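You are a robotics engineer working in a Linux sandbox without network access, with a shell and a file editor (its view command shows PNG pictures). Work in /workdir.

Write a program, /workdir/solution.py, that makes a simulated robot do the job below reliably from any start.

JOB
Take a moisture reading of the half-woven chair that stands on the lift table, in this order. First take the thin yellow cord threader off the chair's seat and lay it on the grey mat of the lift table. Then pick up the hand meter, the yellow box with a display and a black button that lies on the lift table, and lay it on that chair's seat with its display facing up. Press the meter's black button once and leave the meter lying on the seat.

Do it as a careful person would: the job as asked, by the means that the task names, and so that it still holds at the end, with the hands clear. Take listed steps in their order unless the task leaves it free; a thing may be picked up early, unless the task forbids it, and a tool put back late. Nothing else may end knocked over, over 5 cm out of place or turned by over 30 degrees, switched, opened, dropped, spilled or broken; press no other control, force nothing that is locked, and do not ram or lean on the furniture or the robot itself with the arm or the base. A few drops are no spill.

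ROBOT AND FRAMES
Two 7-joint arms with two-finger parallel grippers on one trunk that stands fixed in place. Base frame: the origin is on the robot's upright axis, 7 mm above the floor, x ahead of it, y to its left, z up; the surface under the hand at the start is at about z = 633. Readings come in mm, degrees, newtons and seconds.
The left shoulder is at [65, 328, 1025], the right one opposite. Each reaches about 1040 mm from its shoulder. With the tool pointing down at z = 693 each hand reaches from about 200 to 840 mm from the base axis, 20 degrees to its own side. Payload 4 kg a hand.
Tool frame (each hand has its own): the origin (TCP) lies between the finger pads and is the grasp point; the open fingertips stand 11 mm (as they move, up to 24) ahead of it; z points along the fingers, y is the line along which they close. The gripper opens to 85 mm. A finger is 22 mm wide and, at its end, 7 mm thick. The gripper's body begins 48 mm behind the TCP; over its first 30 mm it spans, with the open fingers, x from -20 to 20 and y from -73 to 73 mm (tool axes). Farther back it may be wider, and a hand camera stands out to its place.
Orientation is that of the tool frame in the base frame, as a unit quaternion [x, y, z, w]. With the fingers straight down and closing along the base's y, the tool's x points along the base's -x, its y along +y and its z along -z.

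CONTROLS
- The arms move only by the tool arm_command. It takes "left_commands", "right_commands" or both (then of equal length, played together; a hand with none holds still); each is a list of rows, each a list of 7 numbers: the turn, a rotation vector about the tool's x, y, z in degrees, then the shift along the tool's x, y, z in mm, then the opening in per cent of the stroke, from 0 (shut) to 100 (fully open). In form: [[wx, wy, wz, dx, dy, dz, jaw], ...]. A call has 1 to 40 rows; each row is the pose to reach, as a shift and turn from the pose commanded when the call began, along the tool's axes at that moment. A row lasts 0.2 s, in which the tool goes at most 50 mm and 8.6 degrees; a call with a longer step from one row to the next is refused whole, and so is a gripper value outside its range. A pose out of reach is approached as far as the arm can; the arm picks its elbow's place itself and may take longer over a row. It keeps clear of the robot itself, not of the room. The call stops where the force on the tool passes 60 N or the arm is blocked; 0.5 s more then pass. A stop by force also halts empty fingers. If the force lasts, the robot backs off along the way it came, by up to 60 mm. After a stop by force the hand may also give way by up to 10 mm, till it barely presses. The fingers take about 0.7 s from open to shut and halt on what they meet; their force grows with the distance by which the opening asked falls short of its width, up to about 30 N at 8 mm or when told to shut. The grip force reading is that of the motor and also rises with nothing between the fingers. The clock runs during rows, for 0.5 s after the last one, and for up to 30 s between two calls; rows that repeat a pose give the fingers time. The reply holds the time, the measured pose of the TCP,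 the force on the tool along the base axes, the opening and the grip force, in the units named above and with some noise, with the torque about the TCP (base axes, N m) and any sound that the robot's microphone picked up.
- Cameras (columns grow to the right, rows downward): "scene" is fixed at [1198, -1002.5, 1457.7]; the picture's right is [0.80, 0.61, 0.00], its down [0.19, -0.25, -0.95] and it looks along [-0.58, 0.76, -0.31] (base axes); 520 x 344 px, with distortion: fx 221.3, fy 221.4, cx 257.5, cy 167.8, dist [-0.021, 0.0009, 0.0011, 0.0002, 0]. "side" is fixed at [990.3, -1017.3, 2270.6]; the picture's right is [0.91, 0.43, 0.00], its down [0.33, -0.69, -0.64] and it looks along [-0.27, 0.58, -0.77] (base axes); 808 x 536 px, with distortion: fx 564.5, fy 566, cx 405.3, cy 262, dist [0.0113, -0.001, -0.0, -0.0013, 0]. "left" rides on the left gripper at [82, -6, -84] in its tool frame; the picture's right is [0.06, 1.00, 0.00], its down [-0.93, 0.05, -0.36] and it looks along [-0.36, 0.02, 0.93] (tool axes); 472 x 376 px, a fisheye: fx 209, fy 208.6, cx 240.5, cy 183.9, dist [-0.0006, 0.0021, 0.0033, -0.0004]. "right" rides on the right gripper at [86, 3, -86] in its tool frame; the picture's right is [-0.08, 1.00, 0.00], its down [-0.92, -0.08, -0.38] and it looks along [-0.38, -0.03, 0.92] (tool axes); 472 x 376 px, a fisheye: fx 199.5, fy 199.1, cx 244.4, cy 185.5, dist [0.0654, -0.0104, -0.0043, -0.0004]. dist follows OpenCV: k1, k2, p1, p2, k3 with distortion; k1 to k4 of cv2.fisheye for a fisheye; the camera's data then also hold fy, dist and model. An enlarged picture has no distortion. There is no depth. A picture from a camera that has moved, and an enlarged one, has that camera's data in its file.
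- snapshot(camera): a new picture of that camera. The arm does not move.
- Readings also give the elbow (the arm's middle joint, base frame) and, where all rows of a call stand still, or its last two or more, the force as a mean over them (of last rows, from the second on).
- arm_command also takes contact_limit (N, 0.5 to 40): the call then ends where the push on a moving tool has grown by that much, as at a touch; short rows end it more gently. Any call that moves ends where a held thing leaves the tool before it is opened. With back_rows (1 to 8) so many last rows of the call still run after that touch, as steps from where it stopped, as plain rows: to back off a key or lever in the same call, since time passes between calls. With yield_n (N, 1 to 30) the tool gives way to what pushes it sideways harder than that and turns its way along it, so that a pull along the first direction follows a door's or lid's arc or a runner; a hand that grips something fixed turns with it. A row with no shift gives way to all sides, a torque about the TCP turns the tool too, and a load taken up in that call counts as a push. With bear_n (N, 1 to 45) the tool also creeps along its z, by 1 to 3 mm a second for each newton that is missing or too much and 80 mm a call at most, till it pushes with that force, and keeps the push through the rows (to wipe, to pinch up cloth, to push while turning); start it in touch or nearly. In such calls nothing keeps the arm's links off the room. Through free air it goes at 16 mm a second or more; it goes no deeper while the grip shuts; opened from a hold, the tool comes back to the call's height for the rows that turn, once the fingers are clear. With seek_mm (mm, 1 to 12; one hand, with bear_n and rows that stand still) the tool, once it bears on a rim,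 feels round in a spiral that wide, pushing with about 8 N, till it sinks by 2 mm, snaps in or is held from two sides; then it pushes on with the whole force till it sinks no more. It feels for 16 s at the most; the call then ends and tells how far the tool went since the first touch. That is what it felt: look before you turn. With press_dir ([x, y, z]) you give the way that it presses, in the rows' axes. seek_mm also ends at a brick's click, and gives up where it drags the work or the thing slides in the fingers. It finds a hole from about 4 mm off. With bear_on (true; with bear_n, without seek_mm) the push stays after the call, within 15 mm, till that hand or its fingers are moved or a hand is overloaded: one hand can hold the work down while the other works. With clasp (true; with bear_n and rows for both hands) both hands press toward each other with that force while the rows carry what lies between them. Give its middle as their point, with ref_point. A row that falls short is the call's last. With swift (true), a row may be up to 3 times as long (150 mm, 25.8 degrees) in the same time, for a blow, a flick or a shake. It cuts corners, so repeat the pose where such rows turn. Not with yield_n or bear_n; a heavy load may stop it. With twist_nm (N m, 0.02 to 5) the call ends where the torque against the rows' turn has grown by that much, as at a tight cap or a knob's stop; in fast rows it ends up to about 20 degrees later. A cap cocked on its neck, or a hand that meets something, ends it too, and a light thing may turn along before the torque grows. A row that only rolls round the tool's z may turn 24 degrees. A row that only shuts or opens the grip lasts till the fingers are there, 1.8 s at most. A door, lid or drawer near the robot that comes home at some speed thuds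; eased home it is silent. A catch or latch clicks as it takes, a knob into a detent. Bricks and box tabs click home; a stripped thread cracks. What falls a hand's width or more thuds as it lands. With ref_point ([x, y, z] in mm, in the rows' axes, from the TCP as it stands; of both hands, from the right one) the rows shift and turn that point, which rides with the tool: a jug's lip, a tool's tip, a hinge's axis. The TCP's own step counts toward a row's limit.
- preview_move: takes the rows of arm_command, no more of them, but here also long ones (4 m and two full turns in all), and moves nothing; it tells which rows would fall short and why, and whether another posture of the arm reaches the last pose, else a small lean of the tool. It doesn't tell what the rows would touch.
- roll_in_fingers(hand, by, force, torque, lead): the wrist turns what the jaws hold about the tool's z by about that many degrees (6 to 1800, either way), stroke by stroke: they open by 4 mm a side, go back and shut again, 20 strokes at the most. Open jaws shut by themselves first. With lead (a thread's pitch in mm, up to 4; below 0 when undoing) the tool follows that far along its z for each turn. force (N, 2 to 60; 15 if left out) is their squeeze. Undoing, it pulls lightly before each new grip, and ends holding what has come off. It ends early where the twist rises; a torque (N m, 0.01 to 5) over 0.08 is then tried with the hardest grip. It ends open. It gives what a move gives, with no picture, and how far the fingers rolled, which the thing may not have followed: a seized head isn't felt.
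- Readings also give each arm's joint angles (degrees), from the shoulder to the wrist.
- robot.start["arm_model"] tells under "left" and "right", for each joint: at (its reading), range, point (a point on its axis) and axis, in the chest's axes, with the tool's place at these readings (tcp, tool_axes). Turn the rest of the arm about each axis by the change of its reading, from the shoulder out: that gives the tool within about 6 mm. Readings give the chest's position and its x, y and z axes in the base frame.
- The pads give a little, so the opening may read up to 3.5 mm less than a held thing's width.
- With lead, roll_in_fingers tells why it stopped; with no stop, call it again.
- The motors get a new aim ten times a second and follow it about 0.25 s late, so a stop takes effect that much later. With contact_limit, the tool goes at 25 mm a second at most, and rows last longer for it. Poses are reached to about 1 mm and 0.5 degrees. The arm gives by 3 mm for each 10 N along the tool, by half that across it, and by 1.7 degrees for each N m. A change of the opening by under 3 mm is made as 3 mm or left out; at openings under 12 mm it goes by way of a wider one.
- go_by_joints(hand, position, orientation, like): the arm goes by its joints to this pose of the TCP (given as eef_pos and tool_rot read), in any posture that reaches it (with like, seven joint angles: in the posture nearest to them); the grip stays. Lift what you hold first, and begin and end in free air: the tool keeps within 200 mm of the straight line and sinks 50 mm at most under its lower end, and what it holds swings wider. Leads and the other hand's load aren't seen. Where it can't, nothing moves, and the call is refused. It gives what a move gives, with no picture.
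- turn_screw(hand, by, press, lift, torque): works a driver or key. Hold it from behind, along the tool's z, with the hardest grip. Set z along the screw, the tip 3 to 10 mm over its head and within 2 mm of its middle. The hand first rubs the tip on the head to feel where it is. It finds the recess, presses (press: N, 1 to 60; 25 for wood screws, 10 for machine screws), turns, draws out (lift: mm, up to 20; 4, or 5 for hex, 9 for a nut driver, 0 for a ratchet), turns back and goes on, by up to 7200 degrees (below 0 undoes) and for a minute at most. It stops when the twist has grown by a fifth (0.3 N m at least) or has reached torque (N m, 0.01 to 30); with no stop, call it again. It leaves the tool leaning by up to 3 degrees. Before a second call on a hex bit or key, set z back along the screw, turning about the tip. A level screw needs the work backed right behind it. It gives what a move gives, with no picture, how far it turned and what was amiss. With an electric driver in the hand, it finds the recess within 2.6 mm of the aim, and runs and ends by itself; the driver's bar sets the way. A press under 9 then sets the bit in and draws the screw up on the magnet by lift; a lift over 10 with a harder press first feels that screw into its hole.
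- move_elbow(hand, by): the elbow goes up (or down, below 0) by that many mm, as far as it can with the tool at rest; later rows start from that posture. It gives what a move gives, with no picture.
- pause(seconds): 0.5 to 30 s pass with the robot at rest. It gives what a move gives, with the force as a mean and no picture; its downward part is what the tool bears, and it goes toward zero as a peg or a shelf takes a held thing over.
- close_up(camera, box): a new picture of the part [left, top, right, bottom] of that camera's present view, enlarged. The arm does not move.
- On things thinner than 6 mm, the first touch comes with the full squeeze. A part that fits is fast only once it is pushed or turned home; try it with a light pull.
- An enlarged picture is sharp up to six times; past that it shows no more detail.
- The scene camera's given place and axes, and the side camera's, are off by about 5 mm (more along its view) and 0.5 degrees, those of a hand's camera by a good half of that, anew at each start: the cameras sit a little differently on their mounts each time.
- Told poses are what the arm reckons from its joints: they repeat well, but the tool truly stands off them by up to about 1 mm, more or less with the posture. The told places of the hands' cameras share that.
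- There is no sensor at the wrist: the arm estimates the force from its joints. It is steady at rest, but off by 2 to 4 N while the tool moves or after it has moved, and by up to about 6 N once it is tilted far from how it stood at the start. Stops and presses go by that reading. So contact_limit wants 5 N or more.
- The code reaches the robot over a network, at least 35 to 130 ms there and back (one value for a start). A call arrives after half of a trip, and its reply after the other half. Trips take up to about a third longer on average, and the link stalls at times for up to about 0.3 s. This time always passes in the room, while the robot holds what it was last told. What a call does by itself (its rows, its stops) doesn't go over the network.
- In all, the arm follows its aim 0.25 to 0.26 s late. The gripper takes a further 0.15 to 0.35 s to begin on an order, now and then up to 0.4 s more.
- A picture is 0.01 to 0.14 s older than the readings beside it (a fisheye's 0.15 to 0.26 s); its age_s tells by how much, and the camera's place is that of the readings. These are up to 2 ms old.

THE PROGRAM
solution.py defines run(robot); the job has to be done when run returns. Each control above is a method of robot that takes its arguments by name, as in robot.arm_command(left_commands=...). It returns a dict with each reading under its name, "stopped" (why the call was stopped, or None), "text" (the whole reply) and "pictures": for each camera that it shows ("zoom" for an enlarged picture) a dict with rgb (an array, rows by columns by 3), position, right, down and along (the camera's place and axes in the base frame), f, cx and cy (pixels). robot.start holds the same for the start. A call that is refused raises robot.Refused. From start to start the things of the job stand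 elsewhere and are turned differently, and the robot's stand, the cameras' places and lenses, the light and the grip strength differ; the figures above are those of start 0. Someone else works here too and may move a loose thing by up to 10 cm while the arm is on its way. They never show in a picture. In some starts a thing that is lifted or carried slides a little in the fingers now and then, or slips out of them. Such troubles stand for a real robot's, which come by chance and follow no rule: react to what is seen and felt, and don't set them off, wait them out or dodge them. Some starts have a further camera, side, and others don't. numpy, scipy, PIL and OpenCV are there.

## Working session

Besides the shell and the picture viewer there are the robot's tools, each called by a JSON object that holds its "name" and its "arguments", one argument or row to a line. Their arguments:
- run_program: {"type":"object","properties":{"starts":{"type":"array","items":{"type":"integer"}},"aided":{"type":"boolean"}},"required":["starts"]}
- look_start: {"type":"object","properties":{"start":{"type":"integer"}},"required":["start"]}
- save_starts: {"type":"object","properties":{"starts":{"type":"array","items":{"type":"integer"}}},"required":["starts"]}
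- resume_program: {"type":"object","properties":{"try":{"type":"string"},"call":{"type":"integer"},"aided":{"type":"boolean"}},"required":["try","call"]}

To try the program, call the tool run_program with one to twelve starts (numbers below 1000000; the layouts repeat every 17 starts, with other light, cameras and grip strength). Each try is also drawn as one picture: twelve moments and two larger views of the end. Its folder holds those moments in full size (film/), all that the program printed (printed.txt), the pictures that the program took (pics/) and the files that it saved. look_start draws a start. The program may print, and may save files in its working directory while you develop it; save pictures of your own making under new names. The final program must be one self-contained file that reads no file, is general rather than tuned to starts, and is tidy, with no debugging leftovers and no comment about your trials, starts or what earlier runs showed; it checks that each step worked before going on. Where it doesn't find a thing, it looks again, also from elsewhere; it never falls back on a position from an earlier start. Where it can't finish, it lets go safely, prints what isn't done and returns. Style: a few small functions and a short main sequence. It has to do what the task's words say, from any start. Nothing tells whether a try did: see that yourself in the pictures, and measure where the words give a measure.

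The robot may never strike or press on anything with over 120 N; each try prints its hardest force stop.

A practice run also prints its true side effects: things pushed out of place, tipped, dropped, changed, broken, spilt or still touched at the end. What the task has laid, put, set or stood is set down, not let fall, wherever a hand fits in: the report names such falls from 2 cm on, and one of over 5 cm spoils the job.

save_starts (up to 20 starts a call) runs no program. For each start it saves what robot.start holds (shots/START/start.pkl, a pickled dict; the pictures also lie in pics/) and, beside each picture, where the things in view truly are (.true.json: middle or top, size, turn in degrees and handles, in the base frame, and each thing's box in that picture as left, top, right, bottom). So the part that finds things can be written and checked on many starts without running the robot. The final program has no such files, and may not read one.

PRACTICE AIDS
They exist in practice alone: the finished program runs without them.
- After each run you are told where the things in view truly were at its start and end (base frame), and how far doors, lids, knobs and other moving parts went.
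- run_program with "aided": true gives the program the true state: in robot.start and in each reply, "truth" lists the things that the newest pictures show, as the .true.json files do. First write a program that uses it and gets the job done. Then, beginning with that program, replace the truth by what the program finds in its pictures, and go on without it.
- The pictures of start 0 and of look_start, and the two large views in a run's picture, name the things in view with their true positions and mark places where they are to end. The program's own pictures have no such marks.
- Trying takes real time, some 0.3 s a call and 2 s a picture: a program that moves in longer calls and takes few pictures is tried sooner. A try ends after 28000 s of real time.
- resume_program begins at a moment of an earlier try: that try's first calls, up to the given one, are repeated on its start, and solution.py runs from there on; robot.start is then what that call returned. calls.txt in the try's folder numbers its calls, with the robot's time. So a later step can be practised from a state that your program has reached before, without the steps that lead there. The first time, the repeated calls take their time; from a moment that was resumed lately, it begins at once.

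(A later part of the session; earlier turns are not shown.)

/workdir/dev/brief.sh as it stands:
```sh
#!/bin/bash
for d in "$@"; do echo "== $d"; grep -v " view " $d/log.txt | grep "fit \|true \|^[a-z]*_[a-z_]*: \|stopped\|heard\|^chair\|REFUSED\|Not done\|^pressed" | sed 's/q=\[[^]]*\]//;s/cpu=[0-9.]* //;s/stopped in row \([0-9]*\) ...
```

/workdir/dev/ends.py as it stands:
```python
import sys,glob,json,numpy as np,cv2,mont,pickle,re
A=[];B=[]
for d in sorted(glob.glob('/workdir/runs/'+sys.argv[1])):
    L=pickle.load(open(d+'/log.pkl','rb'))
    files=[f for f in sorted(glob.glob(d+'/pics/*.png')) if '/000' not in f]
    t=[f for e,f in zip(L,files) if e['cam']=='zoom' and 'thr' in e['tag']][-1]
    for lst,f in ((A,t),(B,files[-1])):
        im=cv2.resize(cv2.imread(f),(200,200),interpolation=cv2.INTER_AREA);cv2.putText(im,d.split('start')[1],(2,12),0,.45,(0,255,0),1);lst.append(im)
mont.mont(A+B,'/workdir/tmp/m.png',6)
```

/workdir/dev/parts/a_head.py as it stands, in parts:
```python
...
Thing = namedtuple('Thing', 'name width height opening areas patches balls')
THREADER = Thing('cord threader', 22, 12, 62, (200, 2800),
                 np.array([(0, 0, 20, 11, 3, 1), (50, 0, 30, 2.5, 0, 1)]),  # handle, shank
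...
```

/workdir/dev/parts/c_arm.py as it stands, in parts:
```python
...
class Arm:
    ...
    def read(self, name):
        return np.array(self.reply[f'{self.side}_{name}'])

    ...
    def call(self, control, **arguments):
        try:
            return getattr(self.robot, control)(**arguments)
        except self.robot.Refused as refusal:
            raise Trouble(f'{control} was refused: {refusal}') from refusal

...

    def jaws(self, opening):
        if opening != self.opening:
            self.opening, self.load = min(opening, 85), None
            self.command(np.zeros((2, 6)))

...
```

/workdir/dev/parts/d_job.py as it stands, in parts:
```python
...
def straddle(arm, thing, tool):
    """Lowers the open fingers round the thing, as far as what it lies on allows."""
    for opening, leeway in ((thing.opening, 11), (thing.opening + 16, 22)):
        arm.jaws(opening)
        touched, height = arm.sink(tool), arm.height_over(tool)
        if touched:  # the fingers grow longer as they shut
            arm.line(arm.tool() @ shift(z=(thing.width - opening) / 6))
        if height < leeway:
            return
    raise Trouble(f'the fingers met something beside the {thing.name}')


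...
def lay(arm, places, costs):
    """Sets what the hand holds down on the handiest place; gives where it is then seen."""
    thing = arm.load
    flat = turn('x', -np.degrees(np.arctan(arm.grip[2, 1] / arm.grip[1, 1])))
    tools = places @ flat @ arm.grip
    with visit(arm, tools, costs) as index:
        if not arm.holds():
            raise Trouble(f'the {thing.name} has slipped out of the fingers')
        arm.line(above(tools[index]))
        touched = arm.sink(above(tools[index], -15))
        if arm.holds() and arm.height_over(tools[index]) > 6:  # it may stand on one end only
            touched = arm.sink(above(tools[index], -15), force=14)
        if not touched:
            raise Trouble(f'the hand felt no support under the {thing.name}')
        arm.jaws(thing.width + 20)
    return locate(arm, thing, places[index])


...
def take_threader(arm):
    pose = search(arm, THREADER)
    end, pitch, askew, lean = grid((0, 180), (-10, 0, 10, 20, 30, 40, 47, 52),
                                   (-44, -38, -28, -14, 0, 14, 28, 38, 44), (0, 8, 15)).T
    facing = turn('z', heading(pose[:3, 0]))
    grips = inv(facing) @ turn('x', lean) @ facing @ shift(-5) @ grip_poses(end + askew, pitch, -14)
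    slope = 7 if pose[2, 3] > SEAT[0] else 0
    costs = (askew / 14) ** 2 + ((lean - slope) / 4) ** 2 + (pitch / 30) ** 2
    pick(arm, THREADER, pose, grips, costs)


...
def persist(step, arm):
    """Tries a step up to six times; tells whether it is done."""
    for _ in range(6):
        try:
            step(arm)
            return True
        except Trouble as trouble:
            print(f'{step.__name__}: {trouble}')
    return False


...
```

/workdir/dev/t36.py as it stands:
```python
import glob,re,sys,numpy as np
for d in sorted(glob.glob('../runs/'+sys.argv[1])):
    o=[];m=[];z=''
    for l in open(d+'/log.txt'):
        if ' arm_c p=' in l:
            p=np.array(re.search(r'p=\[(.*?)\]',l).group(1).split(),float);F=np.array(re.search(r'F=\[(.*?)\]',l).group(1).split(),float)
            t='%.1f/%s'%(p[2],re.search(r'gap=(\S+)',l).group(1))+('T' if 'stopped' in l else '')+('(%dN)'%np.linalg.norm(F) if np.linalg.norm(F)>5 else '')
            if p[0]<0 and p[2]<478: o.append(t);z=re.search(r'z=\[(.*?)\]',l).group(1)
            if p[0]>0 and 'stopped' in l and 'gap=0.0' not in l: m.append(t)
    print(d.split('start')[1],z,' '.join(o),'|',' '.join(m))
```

{"name": "run_program", "arguments": {
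  "starts": [14289,315,304,215,8163,208],
  "aided": true
}}

```text
start 14289: the program ran to its end; ended at 158 s after 104 calls; force stops 0; side effects: none; picture: runs/027_start14289/film.png
truly, at the start (base frame, mm): cord threader middle [813.0, -231.0, 1090.0], turned -120.0 degrees; lift table mat top [605.0, -147.0, 642.0], turned -134.0 degrees; moisture meter middle [526.0, -545.0, 655.0], turned 37.0 degrees; half-woven chair middle [677.0, -200.0, 1037.0], turned -131.0 degrees; moisture meter read button middle [536.0, -559.0, 674.0], slid to -0.0 (shut 0.0, open 4.0); dark tie cord middle [382.0, -383.0, 796.0]
truly, at the end (base frame, mm): cord threader middle [489.0, -353.0, 649.0], turned -52.0 degrees; lift table mat top [605.0, -147.0, 642.0], turned -134.0 degrees; moisture meter middle [603.0, -269.0, 1094.0], turned -41.0 degrees; half-woven chair middle [677.0, -200.0, 1037.0], turned -131.0 degrees; moisture meter read button middle [592.0, -282.0, 1113.0], slid to -0.0 (shut 0.0, open 4.0); dark tie cord middle [382.0, -383.0, 796.0]
truly, parts that move: moisture meter read button slides from 0 (shut) to 4 (open) mm: -0 at the start, -0 to 4 on the way, -0 at the end; blue pliers handle turns from 0 (shut) to 110 (open) degrees: 62 at the start, 62 to 62 on the way, 62 at the end; air stapler trigger slides from 0 (shut) to 6 (open) mm: -0 at the start, -0 to -0 on the way, -0 at the end; lift table platform slides from -200 (shut) to 120 (open) mm: -0 at the start, -0 to -0 on the way, -0 at the end; lift table outer arms turns from -30 (shut) to 25 (open) degrees: -0 at the start, -0 to -0 on the way, -0 at the end; lift table inner arms turns from -60 (shut) to 50 (open) degrees: -0 at the start, -0 to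 -0 on the way, -0 at the end

start 315: the program ran to its end; ended at 157 s after 105 calls; force stops 0; side effects: none; picture: runs/027_start315/film.png
truly, at the start (base frame, mm): cord threader middle [813.0, -231.0, 1090.0], turned -120.0 degrees; lift table mat top [605.0, -147.0, 642.0], turned -134.0 degrees; moisture meter middle [526.0, -545.0, 655.0], turned 37.0 degrees; half-woven chair middle [677.0, -200.0, 1037.0], turned -131.0 degrees; moisture meter read button middle [536.0, -559.0, 674.0], slid to -0.0 (shut 0.0, open 4.0); dark tie cord middle [382.0, -383.0, 796.0]
truly, at the end (base frame, mm): cord threader middle [486.0, -354.0, 649.0], turned -55.0 degrees; lift table mat top [605.0, -147.0, 642.0], turned -134.0 degrees; moisture meter middle [605.0, -273.0, 1094.0], turned -42.0 degrees; half-woven chair middle [677.0, -200.0, 1037.0], turned -131.0 degrees; moisture meter read button middle [593.0, -285.0, 1113.0], slid to -0.0 (shut 0.0, open 4.0); dark tie cord middle [382.0, -383.0, 796.0]
truly, parts that move: moisture meter read button slides from 0 (shut) to 4 (open) mm: -0 at the start, -0 to 4 on the way, -0 at the end; blue pliers handle turns from 0 (shut) to 110 (open) degrees: 62 at the start, 62 to 62 on the way, 62 at the end; air stapler trigger slides from 0 (shut) to 6 (open) mm: -0 at the start, -0 to -0 on the way, -0 at the end; lift table platform slides from -200 (shut) to 120 (open) mm: -0 at the start, -0 to -0 on the way, -0 at the end; lift table outer arms turns from -30 (shut) to 25 (open) degrees: -0 at the start, -0 to -0 on the way, -0 at the end; lift table release valve turns from 0 (shut) to 90 (open) degrees: 0 at the start, 0 to 0 on the way, 0 at the end; lift table pump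 pedal turns from 0 (shut) to 30 (open) degrees: -0 at the start, -0 to -0 on the way, -0 at the end

start 304: the program ran to its end; ended at 156 s after 111 calls; force stops 0; side effects: none; picture: runs/027_start304/film.png
truly, at the start (base frame, mm): cord threader middle [810.0, -346.0, 1080.0], turned -125.0 degrees; lift table mat top [609.0, -244.0, 632.0], turned -139.0 degrees; moisture meter middle [457.0, -602.0, 645.0], turned 130.0 degrees; half-woven chair middle [677.0, -303.0, 1027.0], turned -136.0 degrees; moisture meter read button middle [470.0, -591.0, 663.0], slid to -0.0 (shut 0.0, open 4.0); dark tie cord middle [368.0, -460.0, 786.0]
truly, at the end (base frame, mm): cord threader middle [462.0, -437.0, 639.0], turned -45.0 degrees; lift table mat top [609.0, -244.0, 632.0], turned -139.0 degrees; moisture meter middle [585.0, -374.0, 1084.0], turned 133.0 degrees; half-woven chair middle [677.0, -303.0, 1027.0], turned -136.0 degrees; moisture meter read button middle [597.0, -362.0, 1102.0], slid to -0.0 (shut 0.0, open 4.0); dark tie cord middle [368.0, -460.0, 786.0]
truly, parts that move: moisture meter read button slides from 0 (shut) to 4 (open) mm: -0 at the start, -0 to 4 on the way, -0 at the end; blue pliers handle turns from 0 (shut) to 110 (open) degrees: 62 at the start, 62 to 62 on the way, 62 at the end; air stapler trigger slides from 0 (shut) to 6 (open) mm: -0 at the start, -0 to -0 on the way, -0 at the end; lift table platform slides from -200 (shut) to 120 (open) mm: -0 at the start, -0 to -0 on the way, -0 at the end; lift table outer arms turns from -30 (shut) to 25 (open) degrees: -0 at the start, -0 to -0 on the way, -0 at the end; lift table inner arms turns from -60 (shut) to 50 (open) degrees: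 -0 at the start, -0 to -0 on the way, -0 at the end; lift table pump pedal turns from 0 (shut) to 30 (open) degrees: -0 at the start, -0 to -0 on the way, -0 at the end

start 215: the program ran to its end; ended at 149 s after 103 calls; force stops 0; side effects: none; picture: runs/027_start215/film.png
truly, at the start (base frame, mm): cord threader middle [856.0, -278.0, 1083.0], turned -125.0 degrees; lift table mat top [656.0, -177.0, 633.0], turned -139.0 degrees; moisture meter middle [554.0, -563.0, 646.0], turned 113.0 degrees; half-woven chair middle [724.0, -235.0, 1029.0], turned -137.0 degrees; moisture meter read button middle [570.0, -557.0, 665.0], slid to -0.0 (shut 0.0, open 4.0); dark tie cord middle [414.0, -391.0, 788.0]
truly, at the end (base frame, mm): cord threader middle [512.0, -377.0, 642.0], turned -48.0 degrees; lift table mat top [656.0, -177.0, 633.0], turned -139.0 degrees; moisture meter middle [633.0, -304.0, 1085.0], turned 134.0 degrees; half-woven chair middle [724.0, -235.0, 1029.0], turned -137.0 degrees; moisture meter read button middle [645.0, -292.0, 1104.0], slid to -0.0 (shut 0.0, open 4.0); dark tie cord middle [414.0, -391.0, 788.0]
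truly, parts that move: moisture meter read button slides from 0 (shut) to 4 (open) mm: -0 at the start, -0 to 4 on the way, -0 at the end; blue pliers handle turns from 0 (shut) to 110 (open) degrees: 62 at the start, 62 to 62 on the way, 62 at the end; air stapler trigger slides from 0 (shut) to 6 (open) mm: -0 at the start, -0 to -0 on the way, -0 at the end; lift table platform slides from -200 (shut) to 120 (open) mm: -0 at the start, -0 to -0 on the way, -0 at the end; lift table outer arms turns from -30 (shut) to 25 (open) degrees: -0 at the start, -0 to -0 on the way, -0 at the end; lift table inner arms turns from -60 (shut) to 50 (open) degrees: -0 at the start, -0 to -0 on the way, -0 at the end; lift table pump pedal turns from 0 (shut) to 30 (open) degrees: -0 at the start, -0 to -0 on the way, -0 at the end

start 8163: the program ran to its end; ended at 150 s after 102 calls; force stops 0; side effects: none; picture: runs/027_start8163/film.png
truly, at the start (base frame, mm): cord threader middle [879.0, 434.0, 1097.0], turned -161.0 degrees; lift table mat top [778.0, 635.0, 649.0], turned -175.0 degrees; moisture meter middle [452.0, 398.0, 662.0], turned 10.0 degrees; half-woven chair middle [797.0, 548.0, 1044.0], turned -173.0 degrees; moisture meter read button middle [455.0, 381.0, 680.0], slid to -0.0 (shut 0.0, open 4.0); dark tie cord middle [455.0, 605.0, 803.0]
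truly, at the end (base frame, mm): cord threader middle [540.0, 542.0, 656.0], turned -94.0 degrees; lift table mat top [778.0, 635.0, 649.0], turned -175.0 degrees; moisture meter middle [683.0, 543.0, 1101.0], turned 97.0 degrees; half-woven chair middle [797.0, 548.0, 1044.0], turned -173.0 degrees; moisture meter read button middle [700.0, 545.0, 1119.0], slid to -0.0 (shut 0.0, open 4.0); dark tie cord middle [455.0, 605.0, 803.0]
truly, parts that move: moisture meter read button slides from 0 (shut) to 4 (open) mm: -0 at the start, -0 to 4 on the way, -0 at the end; blue pliers handle turns from 0 (shut) to 110 (open) degrees: 62 at the start, 62 to 62 on the way, 62 at the end; air stapler trigger slides from 0 (shut) to 6 (open) mm: -0 at the start, -0 to -0 on the way, -0 at the end; lift table platform slides from -200 (shut) to 120 (open) mm: -0 at the start, -0 to -0 on the way, -0 at the end; lift table outer arms turns from -30 (shut) to 25 (open) degrees: -0 at the start, -0 to -0 on the way, -0 at the end; lift table inner arms turns from -60 (shut) to 50 (open) degrees: -0 at the start, -0 to -0 on the way, -0 at the end; lift table pump pedal turns from 0 (shut) to 30 (open) degrees: -0 at the start, -0 to -0 on the way, -0 at the end

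start 208: the program ran to its end; ended at 189 s after 142 calls; force stops 0; side effects: none; picture: runs/027_start208/film.png
truly, at the start (base frame, mm): cord threader middle [828.0, -177.0, 1092.0], turned -122.0 degrees; lift table mat top [622.0, -88.0, 644.0], turned -135.0 degrees; moisture meter middle [551.0, -455.0, 657.0], turned -133.0 degrees; half-woven chair middle [693.0, -142.0, 1039.0], turned -133.0 degrees; moisture meter read button middle [539.0, -443.0, 675.0], slid to -0.0 (shut 0.0, open 4.0); dark tie cord middle [393.0, -317.0, 798.0]
truly, at the end (base frame, mm): cord threader middle [495.0, -299.0, 651.0], turned -55.0 degrees; lift table mat top [622.0, -88.0, 644.0], turned -135.0 degrees; moisture meter middle [607.0, -222.0, 1096.0], turned 137.0 degrees; half-woven chair middle [693.0, -142.0, 1039.0], turned -133.0 degrees; moisture meter read button middle [618.0, -210.0, 1114.0], slid to -0.0 (shut 0.0, open 4.0); dark tie cord middle [393.0, -317.0, 798.0]
truly, parts that move: moisture meter read button slides from 0 (shut) to 4 (open) mm: -0 at the start, -0 to 4 on the way, -0 at the end; blue pliers handle turns from 0 (shut) to 110 (open) degrees: 62 at the start, 62 to 62 on the way, 62 at the end; lift table platform slides from -200 (shut) to 120 (open) mm: -0 at the start, -0 to -0 on the way, -0 at the end; air stapler trigger slides from 0 (shut) to 6 (open) mm: -0 at the start, -0 to -0 on the way, -0 at the end; lift table outer arms turns from -30 (shut) to 25 (open) degrees: -0 at the start, -0 to -0 on the way, -0 at the end; lift table release valve turns from 0 (shut) to 90 (open) degrees: 0 at the start, 0 to 0 on the way, 0 at the end
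lay_meter_on_seat: stopped (right hand): the held thing left the tool; the commanded pose is now the measured one
lay_meter_on_seat: the meter has slipped out of the fingers
```

```bash
cd /workdir/dev && python3 t36.py '027*'; for d in ../runs/027*; do grep "fit cord threader zoom" $d/log.txt | grep " 446\." | tail -2 | sed -e 's/  */ /g' -e 's/fit cord threader zoom//' | tr '\n' ';'; echo; done
```

```text
14289 -70.  45. -56. 462.2/62.4T 465.0/62.0 467.8/23.9 | 29.5/23.7T 479.1/50.0T 478.0/50.0T
208 -71.  44. -55. 462.3/61.9T 465.5/61.9 467.2/23.2 | 28.4/22.3T 469.8/50.0T
215 -70.  45. -55. 462.5/62.4T(5N) 465.4/62.4 466.8/21.6 | 26.7/21.6T 471.1/50.0T
304 -70.  44. -56. 462.3/62.6T 465.4/62.6 466.7/23.1(5N) | 29.2/23.1T 470.0/50.0T
315 -62.  29. -73. 464.7/61.6T 469.1/61.6 470.3/26.4 | 33.1/25.3T 480.4/49.9T 480.6/49.9T
8163 -76.  32. -57. 462.7/62.4T 466.0/62.4 466.8/26.8 | 29.3/26.4T 470.4/50.0T
  [-101.8 117.4 446. 10.5] 0.98 [69 75] err [-3.1 -2.5 -1. -0.7];  [-100.9 118. 446. 10.2] 0.91 [62 58] err [-2.1 -1.9 -1. -1. ];
  [-97.9 114.6 446. 10.8] 0.95 [82 71] err [-0.5 -2.3 -1.9 -0.3];  [-98.4 113.9 446. 11. ] 0.91 [79 66] err [-1. -2.9 -1.9 -0.1];
  [-93.3 119.1 446. 10. ] 0.93 [79 68] err [ 0.2 -3. -2.8 -1. ];  [-93.1 118.5 446. 10.3] 0.92 [67 59] err [ 0.4 -3.6 -2.8 -0.7];
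  [-94.9 116.5 446. 10.6] 1.02 [65 75] err [ 4.1 -3.6 -1.8 -0.4];  [-94.8 116.4 446. 10.8] 1.00 [61 68] err [ 4.2 -3.7 -1.8 -0.3];
  [-99.9 108.3 446. 10.6] 0.94 [76 73] err [ 3.6 -4.6 -1.5 -1.3];  [-100.4 108.2 446. 11.3] 0.95 [80 67] err [ 3.2 -4.8 -1.5 -0.7];
  [-97.3 116.1 446. 10.9] 0.97 [76 73] err [-3.7 0.4 -1.5 -1.1];  [-99.4 116.1 446. 10.9] 0.98 [75 34] err [-5.8 0.4 -1.5 -1. ];
```

```bash
cd /workdir/runs && f() { sed -e 's/cpu=[0-9.]* //' -e 's/q=\[[^]]*\]//' -e 's/  */ /g' | cut -c1-150; }; grep -B9 -A14 -m1 "left the tool" 027_start208/log.txt | f; echo; grep -B3 -A4 -m1 "479.1" 027_start14289/log.txt | f; grep -h "left the tool" 0*/log.txt | grep -v "^lay" | f | cut -c1-75
```

```text
 fit meter zoom [326.4 103.3 13. 89.7] 1.02 [79 54 77] err [ 1.4 -0.1 0.1 -0.3]
59 t=93.2 arm_c p=[326.1 124.6 58.8] z=[ 0. -34. -94.] gap=77.9 F=[-0.3 0.3 0.5] 
 fit meter zoom [326.4 103.6 13. 89.4] 1.01 [73 64 70] err [ 1.4 0.3 0.1 -0.7]
62 t=97.1 arm_c p=[326.4 125.4 30. ] z=[ 0. -34. -94.] gap=77.9 F=[-0.1 1.3 -1.6] 
63 t=99.1 arm_c p=[326.3 125.3 31.1] z=[ -1. -34. -94.] gap=50.0 F=[0.6 1.2 0.2] 
64 t=100.3 arm_c p=[326.7 125.3 58.9] z=[ -1. -34. -94.] gap=50.0 F=[ 0.4 0.9 -0.5] 
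65 t=101.4 arm_c p=[326.2 138.1 112.6] z=[ 0. -34. -94.] gap=50.0 F=[ 0.4 0.5 -0.9] 
 fit meter zoom [328.6 117.2 94.3 90.9] 1.01 [70 34 77] err [1.8 1.2 0.4 0.8]
68 t=104.7 go_by p=[346.2 134.3 329.8] z=[-15. -22. -96.] gap=50.0 F=[-0.8 1. 0.8] 0.0 
69 t=106.2 go_by p=[338.5 125.1 371.7] z=[-19. -21. -96.] gap=10.1 F=[-0.1 1.2 0.6] 34.0 heard: thud, click | stopped (right hand): the held thing lef
lay_meter_on_seat: stopped (right hand): the held thing left the tool; the commanded pose is now the measured one
70 t=108.7 go_by p=[323.9 71.2 510.7] z=[-11. -7. -99.] gap=0.0 F=[-1. -1.5 0.8] 1.0 
71 t=110.5 go_by p=[261.4 32.5 574.6] z=[-21. 7. -97.] gap=0.0 F=[-1.5 -0.9 0.9] 1.0 
72 t=112.4 go_by p=[146. -9.4 552.1] z=[-34. 0. -94.] gap=0.0 F=[-0.8 0.9 1.2] 1.0 
73 t=113.2 arm_c p=[146.1 -9.5 552.2] z=[-34. 1. -94.] gap=0.0 F=[-1. 0.7 1.2] 
 true meter [327.7 110.4 12.9] in hand [-350.9 123.9 446.9]
lay_meter_on_seat: the meter has slipped out of the fingers
74 t=114.9 arm_c p=[146.1 -9.5 552.2] z=[-34. 1. -94.] gap=78.5 F=[-1. 0.7 1.1] 
 fit meter view [308.9 84.3 13. 44.2] 0.90 [35 14 0] err [-18.8 -26.1 0.1 -5.9]
 fit meter zoom [ 318.3 94.1 13. -125.7] 0.90 [ 46 -16 48] err [ -9.4 -16.3 0.1 -175.8]
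77 t=118.7 go_by p=[110. -40.5 619.9] z=[-36. 23. -90.] gap=78.5 F=[-0.1 0.2 -0.9] 0.0 
 fit meter view [307.2 77.3 13. 163.3] 0.97 [22 -4 20] err [-20.5 -33.1 0.1 113.3]
 fit meter zoom [300.6 85. 13. 139.5] 0.91 [27 28 -5] err [-27. -25.5 0.1 89.4]
 fit meter zoom [289.3 96.2 13. -46.9] 0.90 [27 -7 24] err [-38.4 -14.2 0.1 -97. ]

75 t=119.3 go_by p=[117. -6.6 552.1] z=[-34. 0. -94.] gap=50.0 F=[-1.3 -1.9 -2.2] 1.0 
76 t=121.0 arm_c p=[101.6 -6.6 497.6] z=[-35. -0. -94.] gap=50.0 F=[ 0.4 0.5 -3. ] 
 true meter [106.1 -6.9 476. ] in hand [-11.7 -0.3 18.7]
77 t=124.0 arm_c p=[101.7 -6.1 479.1] z=[-35. -0. -94.] gap=50.0 F=[-0.7 -0.1 -0.7] stopped in row 12 (right hand): the force on the tool changed by a
78 t=126.0 arm_c p=[100.8 -6.8 478. ] z=[-34. -0. -94.] gap=50.0 F=[ 0.1 0.2 -1.6] stopped in row 7 (right hand): the force on the tool changed by as 
79 t=127.4 arm_c p=[101.1 -6.5 477.9] z=[-34. -1. -94.] gap=70.0 F=[-0.6 -1.1 -1.7] 
80 t=128.4 arm_c p=[101.8 -7.1 497.5] z=[-34. -1. -94.] gap=70.0 F=[-0.1 -0.5 -1.8] 
81 t=129.6 arm_c p=[117.4 -6.5 552. ] z=[-35. 0. -94.] gap=70.0 F=[-0.6 -0.5 -1. ] 
29 t=46.2 arm_c p=[-81.6 107.5 485.8] z=[-72. 45. -52.] gap=0.0 F=[-0.1 1.2
77 t=110.5 arm_c p=[371.9 140.9 58.6] z=[ 1. -34. -94.] gap=19.5 F=[ 1.2 -0
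78 t=105.6 arm_c p=[377.8 62.5 57.2] z=[-18. 1. -98.] gap=39.1 F=[ 0.2 0.8 
107 t=143.5 arm_c p=[328. 50. 57.6] z=[ 3. -17. -99.] gap=36.0 F=[ 0. 0.4 -
72 t=104.5 arm_c p=[374.9 119.2 63.2] z=[ 0. -34. -94.] gap=32.8 F=[-2.4 -1
97 t=136.2 arm_c p=[362.5 118. 59.5] z=[ -7. -33. -94.] gap=36.0 F=[ 0.1 -1
27 t=44.5 arm_c p=[-87.5 106.4 462.1] z=[-66. 51. -55.] gap=21.1 F=[4. 1.1 
69 t=106.2 go_by p=[338.5 125.1 371.7] z=[-19. -21. -96.] gap=10.1 F=[-0.1 
```

```bash
cd /workdir/dev && python3 - <<'E'
def sub(p,*pairs):
    s=open(p).read()
    for a,b in pairs:
        assert s.count(a)==1,a
        s=s.replace(a,b)
    open(p,'w').write(s)
sub('parts/a_head.py',("22, 12, 62","22, 14, 62"))
sub('parts/c_arm.py',("    def jaws(self, opening):","    def settle(self):\n        self.reply = self.call('pause', seconds=0.5)\n\n    def jaws(self, opening):"))
sub('parts/d_job.py',("opening) / 6","opening) / 12"),("pitch, -14)","pitch, -15)"),("force=14","force=20"),
("            step(arm)\n","            arm.settle()\n            step(arm)\n"))
E
./build.sh dev; cp -r parts parts_v6
```

```text
(no output)
```

{"name": "run_program", "arguments": {
  "starts": [20409,21429,22449,23463,24494,25516,26531,27544,28568,29592]
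}}

```text
start 20409: the program ran to its end; ended at 177 s after 132 calls; force stops 0; side effects: none; picture: runs/028_start20409/film.png
truly, at the start (base frame, mm): cord threader middle [813.0, -231.0, 1090.0], turned -120.0 degrees; lift table mat top [605.0, -147.0, 642.0], turned -134.0 degrees; moisture meter middle [526.0, -545.0, 655.0], turned 37.0 degrees; half-woven chair middle [677.0, -200.0, 1037.0], turned -131.0 degrees; moisture meter read button middle [536.0, -559.0, 674.0], slid to -0.0 (shut 0.0, open 4.0); dark tie cord middle [382.0, -383.0, 796.0]
truly, at the end (base frame, mm): cord threader middle [481.0, -366.0, 649.0], turned -45.0 degrees; lift table mat top [605.0, -147.0, 642.0], turned -134.0 degrees; moisture meter middle [605.0, -266.0, 1094.0], turned -41.0 degrees; half-woven chair middle [677.0, -200.0, 1037.0], turned -131.0 degrees; moisture meter read button middle [593.0, -279.0, 1113.0], slid to -0.0 (shut 0.0, open 4.0); dark tie cord middle [382.0, -383.0, 796.0]
truly, parts that move: moisture meter read button slides from 0 (shut) to 4 (open) mm: -0 at the start, -0 to 4 on the way, -0 at the end; blue pliers handle turns from 0 (shut) to 110 (open) degrees: 62 at the start, 62 to 62 on the way, 62 at the end; air stapler trigger slides from 0 (shut) to 6 (open) mm: -0 at the start, -0 to -0 on the way, -0 at the end; lift table platform slides from -200 (shut) to 120 (open) mm: -0 at the start, -0 to -0 on the way, -0 at the end; lift table outer arms turns from -30 (shut) to 25 (open) degrees: -0 at the start, -0 to -0 on the way, -0 at the end; lift table inner arms turns from -60 (shut) to 50 (open) degrees: -0 at the start, -0 to -0 on the way, -0 at the end; lift table pump pedal turns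 from 0 (shut) to 30 (open) degrees: -0 at the start, -0 to -0 on the way, -0 at the end
lay_meter_on_seat: stopped (right hand): the held thing left the tool; the commanded pose is now the measured one

start 21429: the program ran to its end; ended at 309 s after 375 calls; force stops 0; side effects: meter tipped; picture: runs/028_start21429/film.png
truly, at the start (base frame, mm): cord threader middle [813.0, -231.0, 1090.0], turned -120.0 degrees; lift table mat top [605.0, -147.0, 642.0], turned -134.0 degrees; moisture meter middle [526.0, -545.0, 655.0], turned 37.0 degrees; half-woven chair middle [677.0, -200.0, 1037.0], turned -131.0 degrees; moisture meter read button middle [536.0, -559.0, 674.0], slid to -0.0 (shut 0.0, open 4.0); dark tie cord middle [382.0, -383.0, 796.0]
truly, at the end (base frame, mm): cord threader middle [455.0, -365.0, 649.0], turned -99.0 degrees; lift table mat top [605.0, -147.0, 642.0], turned -134.0 degrees; moisture meter middle [537.0, -524.0, 667.0], turned -113.0 degrees; half-woven chair middle [677.0, -200.0, 1037.0], turned -131.0 degrees; moisture meter read button middle [545.0, -548.0, 667.0], slid to -0.0 (shut 0.0, open 4.0); dark tie cord middle [382.0, -383.0, 796.0]
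truly, parts that move: moisture meter read button slides from 0 (shut) to 4 (open) mm: -0 at the start, -0 to -0 on the way, -0 at the end; air stapler trigger slides from 0 (shut) to 6 (open) mm: -0 at the start, -0 to -0 on the way, -0 at the end; blue pliers handle turns from 0 (shut) to 110 (open) degrees: 62 at the start, 62 to 62 on the way, 62 at the end; lift table platform slides from -200 (shut) to 120 (open) mm: -0 at the start, -0 to -0 on the way, -0 at the end; lift table outer arms turns from -30 (shut) to 25 (open) degrees: -0 at the start, -0 to -0 on the way, -0 at the end; lift table inner arms turns from -60 (shut) to 50 (open) degrees: -0 at the start, -0 to -0 on the way, -0 at the end; lift table pump pedal turns from 0 (shut) to 30 (open) degrees: -0 at the start, -0 to -0 on the way, -0 at the end
lay_meter_on_seat: stopped (right hand): the held thing left the tool; the commanded pose is now the measured one
lay_meter_on_seat: the meter is not to be seen
lay_meter_on_seat: the meter is not to be seen
lay_meter_on_seat: the meter is not to be seen
lay_meter_on_seat: the meter is not to be seen
lay_meter_on_seat: the meter is not to be seen
Not done: lay meter on seat, press button, keep meter on seat

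start 22449: the program ran to its end; ended at 147 s after 106 calls; force stops 0; side effects: none; picture: runs/028_start22449/film.png
truly, at the start (base frame, mm): cord threader middle [813.0, -231.0, 1090.0], turned -120.0 degrees; lift table mat top [605.0, -147.0, 642.0], turned -134.0 degrees; moisture meter middle [526.0, -545.0, 655.0], turned 37.0 degrees; half-woven chair middle [677.0, -200.0, 1037.0], turned -131.0 degrees; moisture meter read button middle [536.0, -559.0, 674.0], slid to -0.0 (shut 0.0, open 4.0); dark tie cord middle [382.0, -383.0, 796.0]
truly, at the end (base frame, mm): cord threader middle [483.0, -354.0, 649.0], turned -54.0 degrees; lift table mat top [605.0, -147.0, 642.0], turned -134.0 degrees; moisture meter middle [603.0, -273.0, 1094.0], turned -42.0 degrees; half-woven chair middle [677.0, -200.0, 1037.0], turned -131.0 degrees; moisture meter read button middle [592.0, -285.0, 1113.0], slid to -0.0 (shut 0.0, open 4.0); dark tie cord middle [382.0, -383.0, 796.0]
truly, parts that move: moisture meter read button slides from 0 (shut) to 4 (open) mm: -0 at the start, -0 to 4 on the way, -0 at the end; blue pliers handle turns from 0 (shut) to 110 (open) degrees: 62 at the start, 62 to 62 on the way, 62 at the end; air stapler trigger slides from 0 (shut) to 6 (open) mm: -0 at the start, -0 to -0 on the way, -0 at the end; lift table platform slides from -200 (shut) to 120 (open) mm: -0 at the start, -0 to -0 on the way, -0 at the end; lift table outer arms turns from -30 (shut) to 25 (open) degrees: -0 at the start, -0 to -0 on the way, -0 at the end; lift table inner arms turns from -60 (shut) to 50 (open) degrees: -0 at the start, -0 to -0 on the way, -0 at the end; lift table pump pedal turns from 0 (shut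) to 30 (open) degrees: -0 at the start, -0 to -0 on the way, -0 at the end

start 23463: the program ran to its end; ended at 173 s after 107 calls; force stops 0; side effects: none; picture: runs/028_start23463/film.png
truly, at the start (base frame, mm): cord threader middle [879.0, 434.0, 1097.0], turned -161.0 degrees; lift table mat top [778.0, 635.0, 649.0], turned -175.0 degrees; moisture meter middle [452.0, 398.0, 662.0], turned 10.0 degrees; half-woven chair middle [797.0, 548.0, 1044.0], turned -173.0 degrees; moisture meter read button middle [455.0, 381.0, 680.0], slid to -0.0 (shut 0.0, open 4.0); dark tie cord middle [455.0, 605.0, 803.0]
truly, at the end (base frame, mm): cord threader middle [537.0, 548.0, 656.0], turned -82.0 degrees; lift table mat top [778.0, 635.0, 649.0], turned -175.0 degrees; moisture meter middle [680.0, 543.0, 1101.0], turned 97.0 degrees; half-woven chair middle [797.0, 548.0, 1044.0], turned -173.0 degrees; moisture meter read button middle [696.0, 545.0, 1119.0], slid to -0.0 (shut 0.0, open 4.0); dark tie cord middle [455.0, 605.0, 803.0]
truly, parts that move: moisture meter read button slides from 0 (shut) to 4 (open) mm: -0 at the start, -0 to 4 on the way, -0 at the end; blue pliers handle turns from 0 (shut) to 110 (open) degrees: 62 at the start, 62 to 62 on the way, 62 at the end; air stapler trigger slides from 0 (shut) to 6 (open) mm: -0 at the start, -0 to -0 on the way, -0 at the end; lift table platform slides from -200 (shut) to 120 (open) mm: -0 at the start, -0 to -0 on the way, -0 at the end; lift table outer arms turns from -30 (shut) to 25 (open) degrees: -0 at the start, -0 to -0 on the way, -0 at the end; lift table inner arms turns from -60 (shut) to 50 (open) degrees: -0 at the start, -0 to -0 on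 the way, -0 at the end; lift table pump pedal turns from 0 (shut) to 30 (open) degrees: -0 at the start, -0 to -0 on the way, -0 at the end

start 24494: the program ran to its end; ended at 179 s after 129 calls; force stops 0; side effects: none; picture: runs/028_start24494/film.png
truly, at the start (base frame, mm): cord threader middle [903.0, 301.0, 1097.0], turned -167.0 degrees; lift table mat top [822.0, 510.0, 648.0], turned 179.0 degrees; moisture meter middle [502.0, 300.0, 661.0], turned 149.0 degrees; half-woven chair middle [833.0, 422.0, 1043.0], turned -178.0 degrees; moisture meter read button middle [510.0, 315.0, 679.0], slid to -0.0 (shut 0.0, open 4.0); dark tie cord middle [498.0, 513.0, 802.0]
truly, at the end (base frame, mm): cord threader middle [591.0, 457.0, 656.0], turned -108.0 degrees; lift table mat top [822.0, 510.0, 648.0], turned 179.0 degrees; moisture meter middle [713.0, 431.0, 1100.0], turned 91.0 degrees; half-woven chair middle [833.0, 422.0, 1043.0], turned -178.0 degrees; moisture meter read button middle [730.0, 431.0, 1118.0], slid to -0.0 (shut 0.0, open 4.0); dark tie cord middle [498.0, 513.0, 802.0]
truly, parts that move: moisture meter read button slides from 0 (shut) to 4 (open) mm: -0 at the start, -0 to 4 on the way, -0 at the end; blue pliers handle turns from 0 (shut) to 110 (open) degrees: 62 at the start, 62 to 62 on the way, 62 at the end; air stapler trigger slides from 0 (shut) to 6 (open) mm: -0 at the start, -0 to -0 on the way, -0 at the end; lift table platform slides from -200 (shut) to 120 (open) mm: -0 at the start, -0 to -0 on the way, -0 at the end; lift table outer arms turns from -30 (shut) to 25 (open) degrees: -0 at the start, -0 to -0 on the way, -0 at the end; lift table inner arms turns from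 -60 (shut) to 50 (open) degrees: -0 at the start, -0 to -0 on the way, -0 at the end; lift table pump pedal turns from 0 (shut) to 30 (open) degrees: -0 at the start, -0 to -0 on the way, -0 at the end
lay_meter_on_seat: the meter has not stayed in the fingers

start 25516: the program ran to its end; ended at 153 s after 110 calls; force stops 0; side effects: none; picture: runs/028_start25516/film.png
truly, at the start (base frame, mm): cord threader middle [819.0, -247.0, 1083.0], turned -121.0 degrees; lift table mat top [611.0, -161.0, 634.0], turned -134.0 degrees; moisture meter middle [526.0, -574.0, 647.0], turned 50.0 degrees; half-woven chair middle [683.0, -214.0, 1029.0], turned -132.0 degrees; moisture meter read button middle [539.0, -585.0, 665.0], slid to -0.0 (shut 0.0, open 4.0); dark tie cord middle [386.0, -394.0, 788.0]
truly, at the end (base frame, mm): cord threader middle [494.0, -372.0, 642.0], turned -52.0 degrees; lift table mat top [611.0, -161.0, 634.0], turned -134.0 degrees; moisture meter middle [612.0, -281.0, 1086.0], turned -43.0 degrees; half-woven chair middle [683.0, -214.0, 1029.0], turned -132.0 degrees; moisture meter read button middle [600.0, -294.0, 1104.0], slid to -0.0 (shut 0.0, open 4.0); dark tie cord middle [386.0, -394.0, 788.0]
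truly, parts that move: moisture meter read button slides from 0 (shut) to 4 (open) mm: -0 at the start, -0 to 4 on the way, -0 at the end; blue pliers handle turns from 0 (shut) to 110 (open) degrees: 62 at the start, 62 to 62 on the way, 62 at the end; air stapler trigger slides from 0 (shut) to 6 (open) mm: -0 at the start, -0 to -0 on the way, -0 at the end; lift table platform slides from -200 (shut) to 120 (open) mm: -0 at the start, -0 to -0 on the way, -0 at the end; lift table outer arms turns from -30 (shut) to 25 (open) degrees: -0 at the start, -0 to -0 on the way, -0 at the end; lift table inner arms turns from -60 (shut) to 50 (open) degrees: -0 at the start, -0 to -0 on the way, -0 at the end; lift table pump pedal turns from 0 (shut) to 30 (open) degrees: -0 at the start, -0 to -0 on the way, -0 at the end

start 26531: the program ran to its end; ended at 145 s after 107 calls; force stops 0; side effects: none; picture: runs/028_start26531/film.png
truly, at the start (base frame, mm): cord threader middle [856.0, -278.0, 1083.0], turned -125.0 degrees; lift table mat top [656.0, -177.0, 633.0], turned -139.0 degrees; moisture meter middle [554.0, -563.0, 646.0], turned 113.0 degrees; half-woven chair middle [724.0, -235.0, 1029.0], turned -137.0 degrees; moisture meter read button middle [570.0, -557.0, 665.0], slid to -0.0 (shut 0.0, open 4.0); dark tie cord middle [414.0, -391.0, 788.0]
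truly, at the end (base frame, mm): cord threader middle [489.0, -382.0, 642.0], turned -102.0 degrees; lift table mat top [656.0, -177.0, 633.0], turned -139.0 degrees; moisture meter middle [631.0, -306.0, 1085.0], turned 134.0 degrees; half-woven chair middle [724.0, -235.0, 1029.0], turned -137.0 degrees; moisture meter read button middle [643.0, -295.0, 1104.0], slid to -0.0 (shut 0.0, open 4.0); dark tie cord middle [414.0, -391.0, 788.0]
truly, parts that move: moisture meter read button slides from 0 (shut) to 4 (open) mm: -0 at the start, -0 to 4 on the way, -0 at the end; blue pliers handle turns from 0 (shut) to 110 (open) degrees: 62 at the start, 62 to 62 on the way, 62 at the end; air stapler trigger slides from 0 (shut) to 6 (open) mm: -0 at the start, -0 to -0 on the way, -0 at the end; lift table platform slides from -200 (shut) to 120 (open) mm: -0 at the start, -0 to -0 on the way, -0 at the end; lift table outer arms turns from -30 (shut) to 25 (open) degrees: -0 at the start, -0 to -0 on the way, -0 at the end; lift table release valve turns from 0 (shut) to 90 (open) degrees: 0 at the start, 0 to 0 on the way, 0 at the end

start 27544: the program ran to its end; ended at 150 s after 104 calls; force stops 0; side effects: none; picture: runs/028_start27544/film.png
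truly, at the start (base frame, mm): cord threader middle [828.0, -177.0, 1092.0], turned -122.0 degrees; lift table mat top [622.0, -88.0, 644.0], turned -135.0 degrees; moisture meter middle [551.0, -455.0, 657.0], turned -133.0 degrees; half-woven chair middle [693.0, -142.0, 1039.0], turned -133.0 degrees; moisture meter read button middle [539.0, -443.0, 675.0], slid to -0.0 (shut 0.0, open 4.0); dark tie cord middle [393.0, -317.0, 798.0]
truly, at the end (base frame, mm): cord threader middle [482.0, -303.0, 651.0], turned -43.0 degrees; lift table mat top [622.0, -88.0, 644.0], turned -135.0 degrees; moisture meter middle [606.0, -223.0, 1096.0], turned 138.0 degrees; half-woven chair middle [693.0, -142.0, 1039.0], turned -133.0 degrees; moisture meter read button middle [617.0, -210.0, 1114.0], slid to -0.0 (shut 0.0, open 4.0); dark tie cord middle [393.0, -317.0, 798.0]
truly, parts that move: moisture meter read button slides from 0 (shut) to 4 (open) mm: -0 at the start, -0 to 4 on the way, -0 at the end; blue pliers handle turns from 0 (shut) to 110 (open) degrees: 62 at the start, 62 to 62 on the way, 62 at the end; air stapler trigger slides from 0 (shut) to 6 (open) mm: -0 at the start, -0 to -0 on the way, -0 at the end; lift table platform slides from -200 (shut) to 120 (open) mm: -0 at the start, -0 to -0 on the way, -0 at the end; lift table outer arms turns from -30 (shut) to 25 (open) degrees: -0 at the start, -0 to -0 on the way, -0 at the end; lift table inner arms turns from -60 (shut) to 50 (open) degrees: -0 at the start, -0 to -0 on the way, -0 at the end; lift table pump pedal turns from 0 (shut) to 30 (open) degrees: -0 at the start, -0 to -0 on the way, -0 at the end

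start 28568: the program ran to its end; ended at 154 s after 107 calls; force stops 0; side effects: none; picture: runs/028_start28568/film.png
truly, at the start (base frame, mm): cord threader middle [810.0, -146.0, 1084.0], turned -120.0 degrees; lift table mat top [600.0, -63.0, 635.0], turned -134.0 degrees; moisture meter middle [562.0, -442.0, 648.0], turned -134.0 degrees; half-woven chair middle [673.0, -115.0, 1030.0], turned -131.0 degrees; moisture meter read button middle [550.0, -430.0, 666.0], slid to -0.0 (shut 0.0, open 4.0); dark tie cord middle [380.0, -300.0, 789.0]
truly, at the end (base frame, mm): cord threader middle [452.0, -291.0, 643.0], turned -92.0 degrees; lift table mat top [600.0, -63.0, 635.0], turned -134.0 degrees; moisture meter middle [587.0, -193.0, 1087.0], turned 139.0 degrees; half-woven chair middle [673.0, -115.0, 1030.0], turned -131.0 degrees; moisture meter read button middle [598.0, -180.0, 1105.0], slid to -0.0 (shut 0.0, open 4.0); dark tie cord middle [380.0, -300.0, 789.0]
truly, parts that move: moisture meter read button slides from 0 (shut) to 4 (open) mm: -0 at the start, -0 to 4 on the way, -0 at the end; blue pliers handle turns from 0 (shut) to 110 (open) degrees: 62 at the start, 62 to 62 on the way, 62 at the end; air stapler trigger slides from 0 (shut) to 6 (open) mm: -0 at the start, -0 to -0 on the way, -0 at the end; lift table platform slides from -200 (shut) to 120 (open) mm: -0 at the start, -0 to -0 on the way, -0 at the end; lift table outer arms turns from -30 (shut) to 25 (open) degrees: -0 at the start, -0 to -0 on the way, -0 at the end; lift table inner arms turns from -60 (shut) to 50 (open) degrees: -0 at the start, -0 to -0 on the way, -0 at the end; lift table pump pedal turns from 0 (shut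) to 30 (open) degrees: -0 at the start, -0 to -0 on the way, -0 at the end

start 29592: the program ran to its end; ended at 154 s after 108 calls; force stops 0; side effects: none; picture: runs/028_start29592/film.png
truly, at the start (base frame, mm): cord threader middle [798.0, -140.0, 1088.0], turned -116.0 degrees; lift table mat top [585.0, -72.0, 639.0], turned -130.0 degrees; moisture meter middle [568.0, -486.0, 652.0], turned -50.0 degrees; half-woven chair middle [661.0, -119.0, 1035.0], turned -127.0 degrees; moisture meter read button middle [555.0, -497.0, 671.0], slid to -0.0 (shut 0.0, open 4.0); dark tie cord middle [380.0, -323.0, 794.0]
truly, at the end (base frame, mm): cord threader middle [477.0, -292.0, 647.0], turned -46.0 degrees; lift table mat top [585.0, -72.0, 639.0], turned -130.0 degrees; moisture meter middle [592.0, -191.0, 1091.0], turned -37.0 degrees; half-woven chair middle [661.0, -119.0, 1035.0], turned -127.0 degrees; moisture meter read button middle [582.0, -205.0, 1110.0], slid to -0.0 (shut 0.0, open 4.0); dark tie cord middle [380.0, -323.0, 794.0]
truly, parts that move: moisture meter read button slides from 0 (shut) to 4 (open) mm: -0 at the start, -0 to 3.6 on the way, -0 at the end; blue pliers handle turns from 0 (shut) to 110 (open) degrees: 62 at the start, 62 to 62 on the way, 62 at the end; air stapler trigger slides from 0 (shut) to 6 (open) mm: -0 at the start, -0 to -0 on the way, -0 at the end; lift table platform slides from -200 (shut) to 120 (open) mm: -0 at the start, -0 to -0 on the way, -0 at the end; lift table outer arms turns from -30 (shut) to 25 (open) degrees: -0 at the start, -0 to -0 on the way, -0 at the end; lift table inner arms turns from -60 (shut) to 50 (open) degrees: -0 at the start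, -0 to -0 on the way, -0 at the end; lift table pump pedal turns from 0 (shut) to 30 (open) degrees: -0 at the start, -0 to -0 on the way, -0 at the end
```

```bash
cd /workdir/dev && python3 t36.py '028*'; for d in ../runs/028*; do echo "$(basename $d) clicks $(grep -c 'heard: click' $d/log.txt) other $(grep 'heard' $d/log.txt | grep -vc ': click') $(grep "fit cord threader zoom" $d/log.txt | grep " 447\." | tail -2 | grep -o '\[[0-9 -]*\] err' | tr '\n' ' ')"; done; python3 ends.py '028*'
```

```text
20409 -76.  30. -58. 463.0/62.1T 464.2/62.1 466.3/23.0 | 26.4/22.4T 480.3/49.9T 479.8/49.9T
21429 -76.  31. -58. 462.6/62.4T 463.8/62.4 465.6/22.4(5N) | 30.1/22.4T
22449 -70.  31. -64. 463.8/62.9T 465.5/62.9 468.1/23.2(5N) | 29.1/22.4T 475.1/50.0T
23463 -75.  32. -57. 462.7/62.3T 463.4/62.3 464.5/23.1 | 24.3/23.1T 469.5/50.0T
24494 -76.  30. -57. 462.7/62.5T 463.0/62.5 464.5/20.8 | 25.2/20.5T 112.6/39.2T 474.8/50.0T
25516 -70.  44. -56. 462.4/62.0T 463.4/62.0 463.6/21.6 | 25.8/21.6T 473.6/50.0T
26531 -70.  45. -55. 462.4/61.9T 463.3/61.9 465.2/21.2 | 28.3/21.2T 469.5/50.0T
27544 -75.  32. -57. 462.3/61.9T 464.0/61.9 464.9/22.0(5N) | 30.7/21.6T 471.7/50.0T
28568 -70.  45. -55. 462.0/62.4T 463.7/62.4 464.8/23.1(5N) | 25.2/22.9T 469.6/50.0T
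29592 -76.  31. -57. 462.4/62.4T 464.0/62.4 464.5/20.4 | 24.5/20.4T 487.1/50.0T 486.7/50.0T
028_start20409 clicks 1 other 0 [72 76] err [74 77] err 
028_start21429 clicks 1 other 0 [74 69] err [59 62] err 
028_start22449 clicks 1 other 0 [66 72] err [62 64] err 
028_start23463 clicks 1 other 0 [82 74] err [78 61] err 
028_start24494 clicks 1 other 0 [75 66] err [77 45] err 
028_start25516 clicks 1 other 0 [75 72] err [71 55] err 
028_start26531 clicks 1 other 0 [76 71] err [79 60] err 
028_start27544 clicks 1 other 0 [80 72] err [79 70] err 
028_start28568 clicks 1 other 0 [80 73] err [77 66] err 
028_start29592 clicks 1 other 0 [75 73] err [76 66] err 
```

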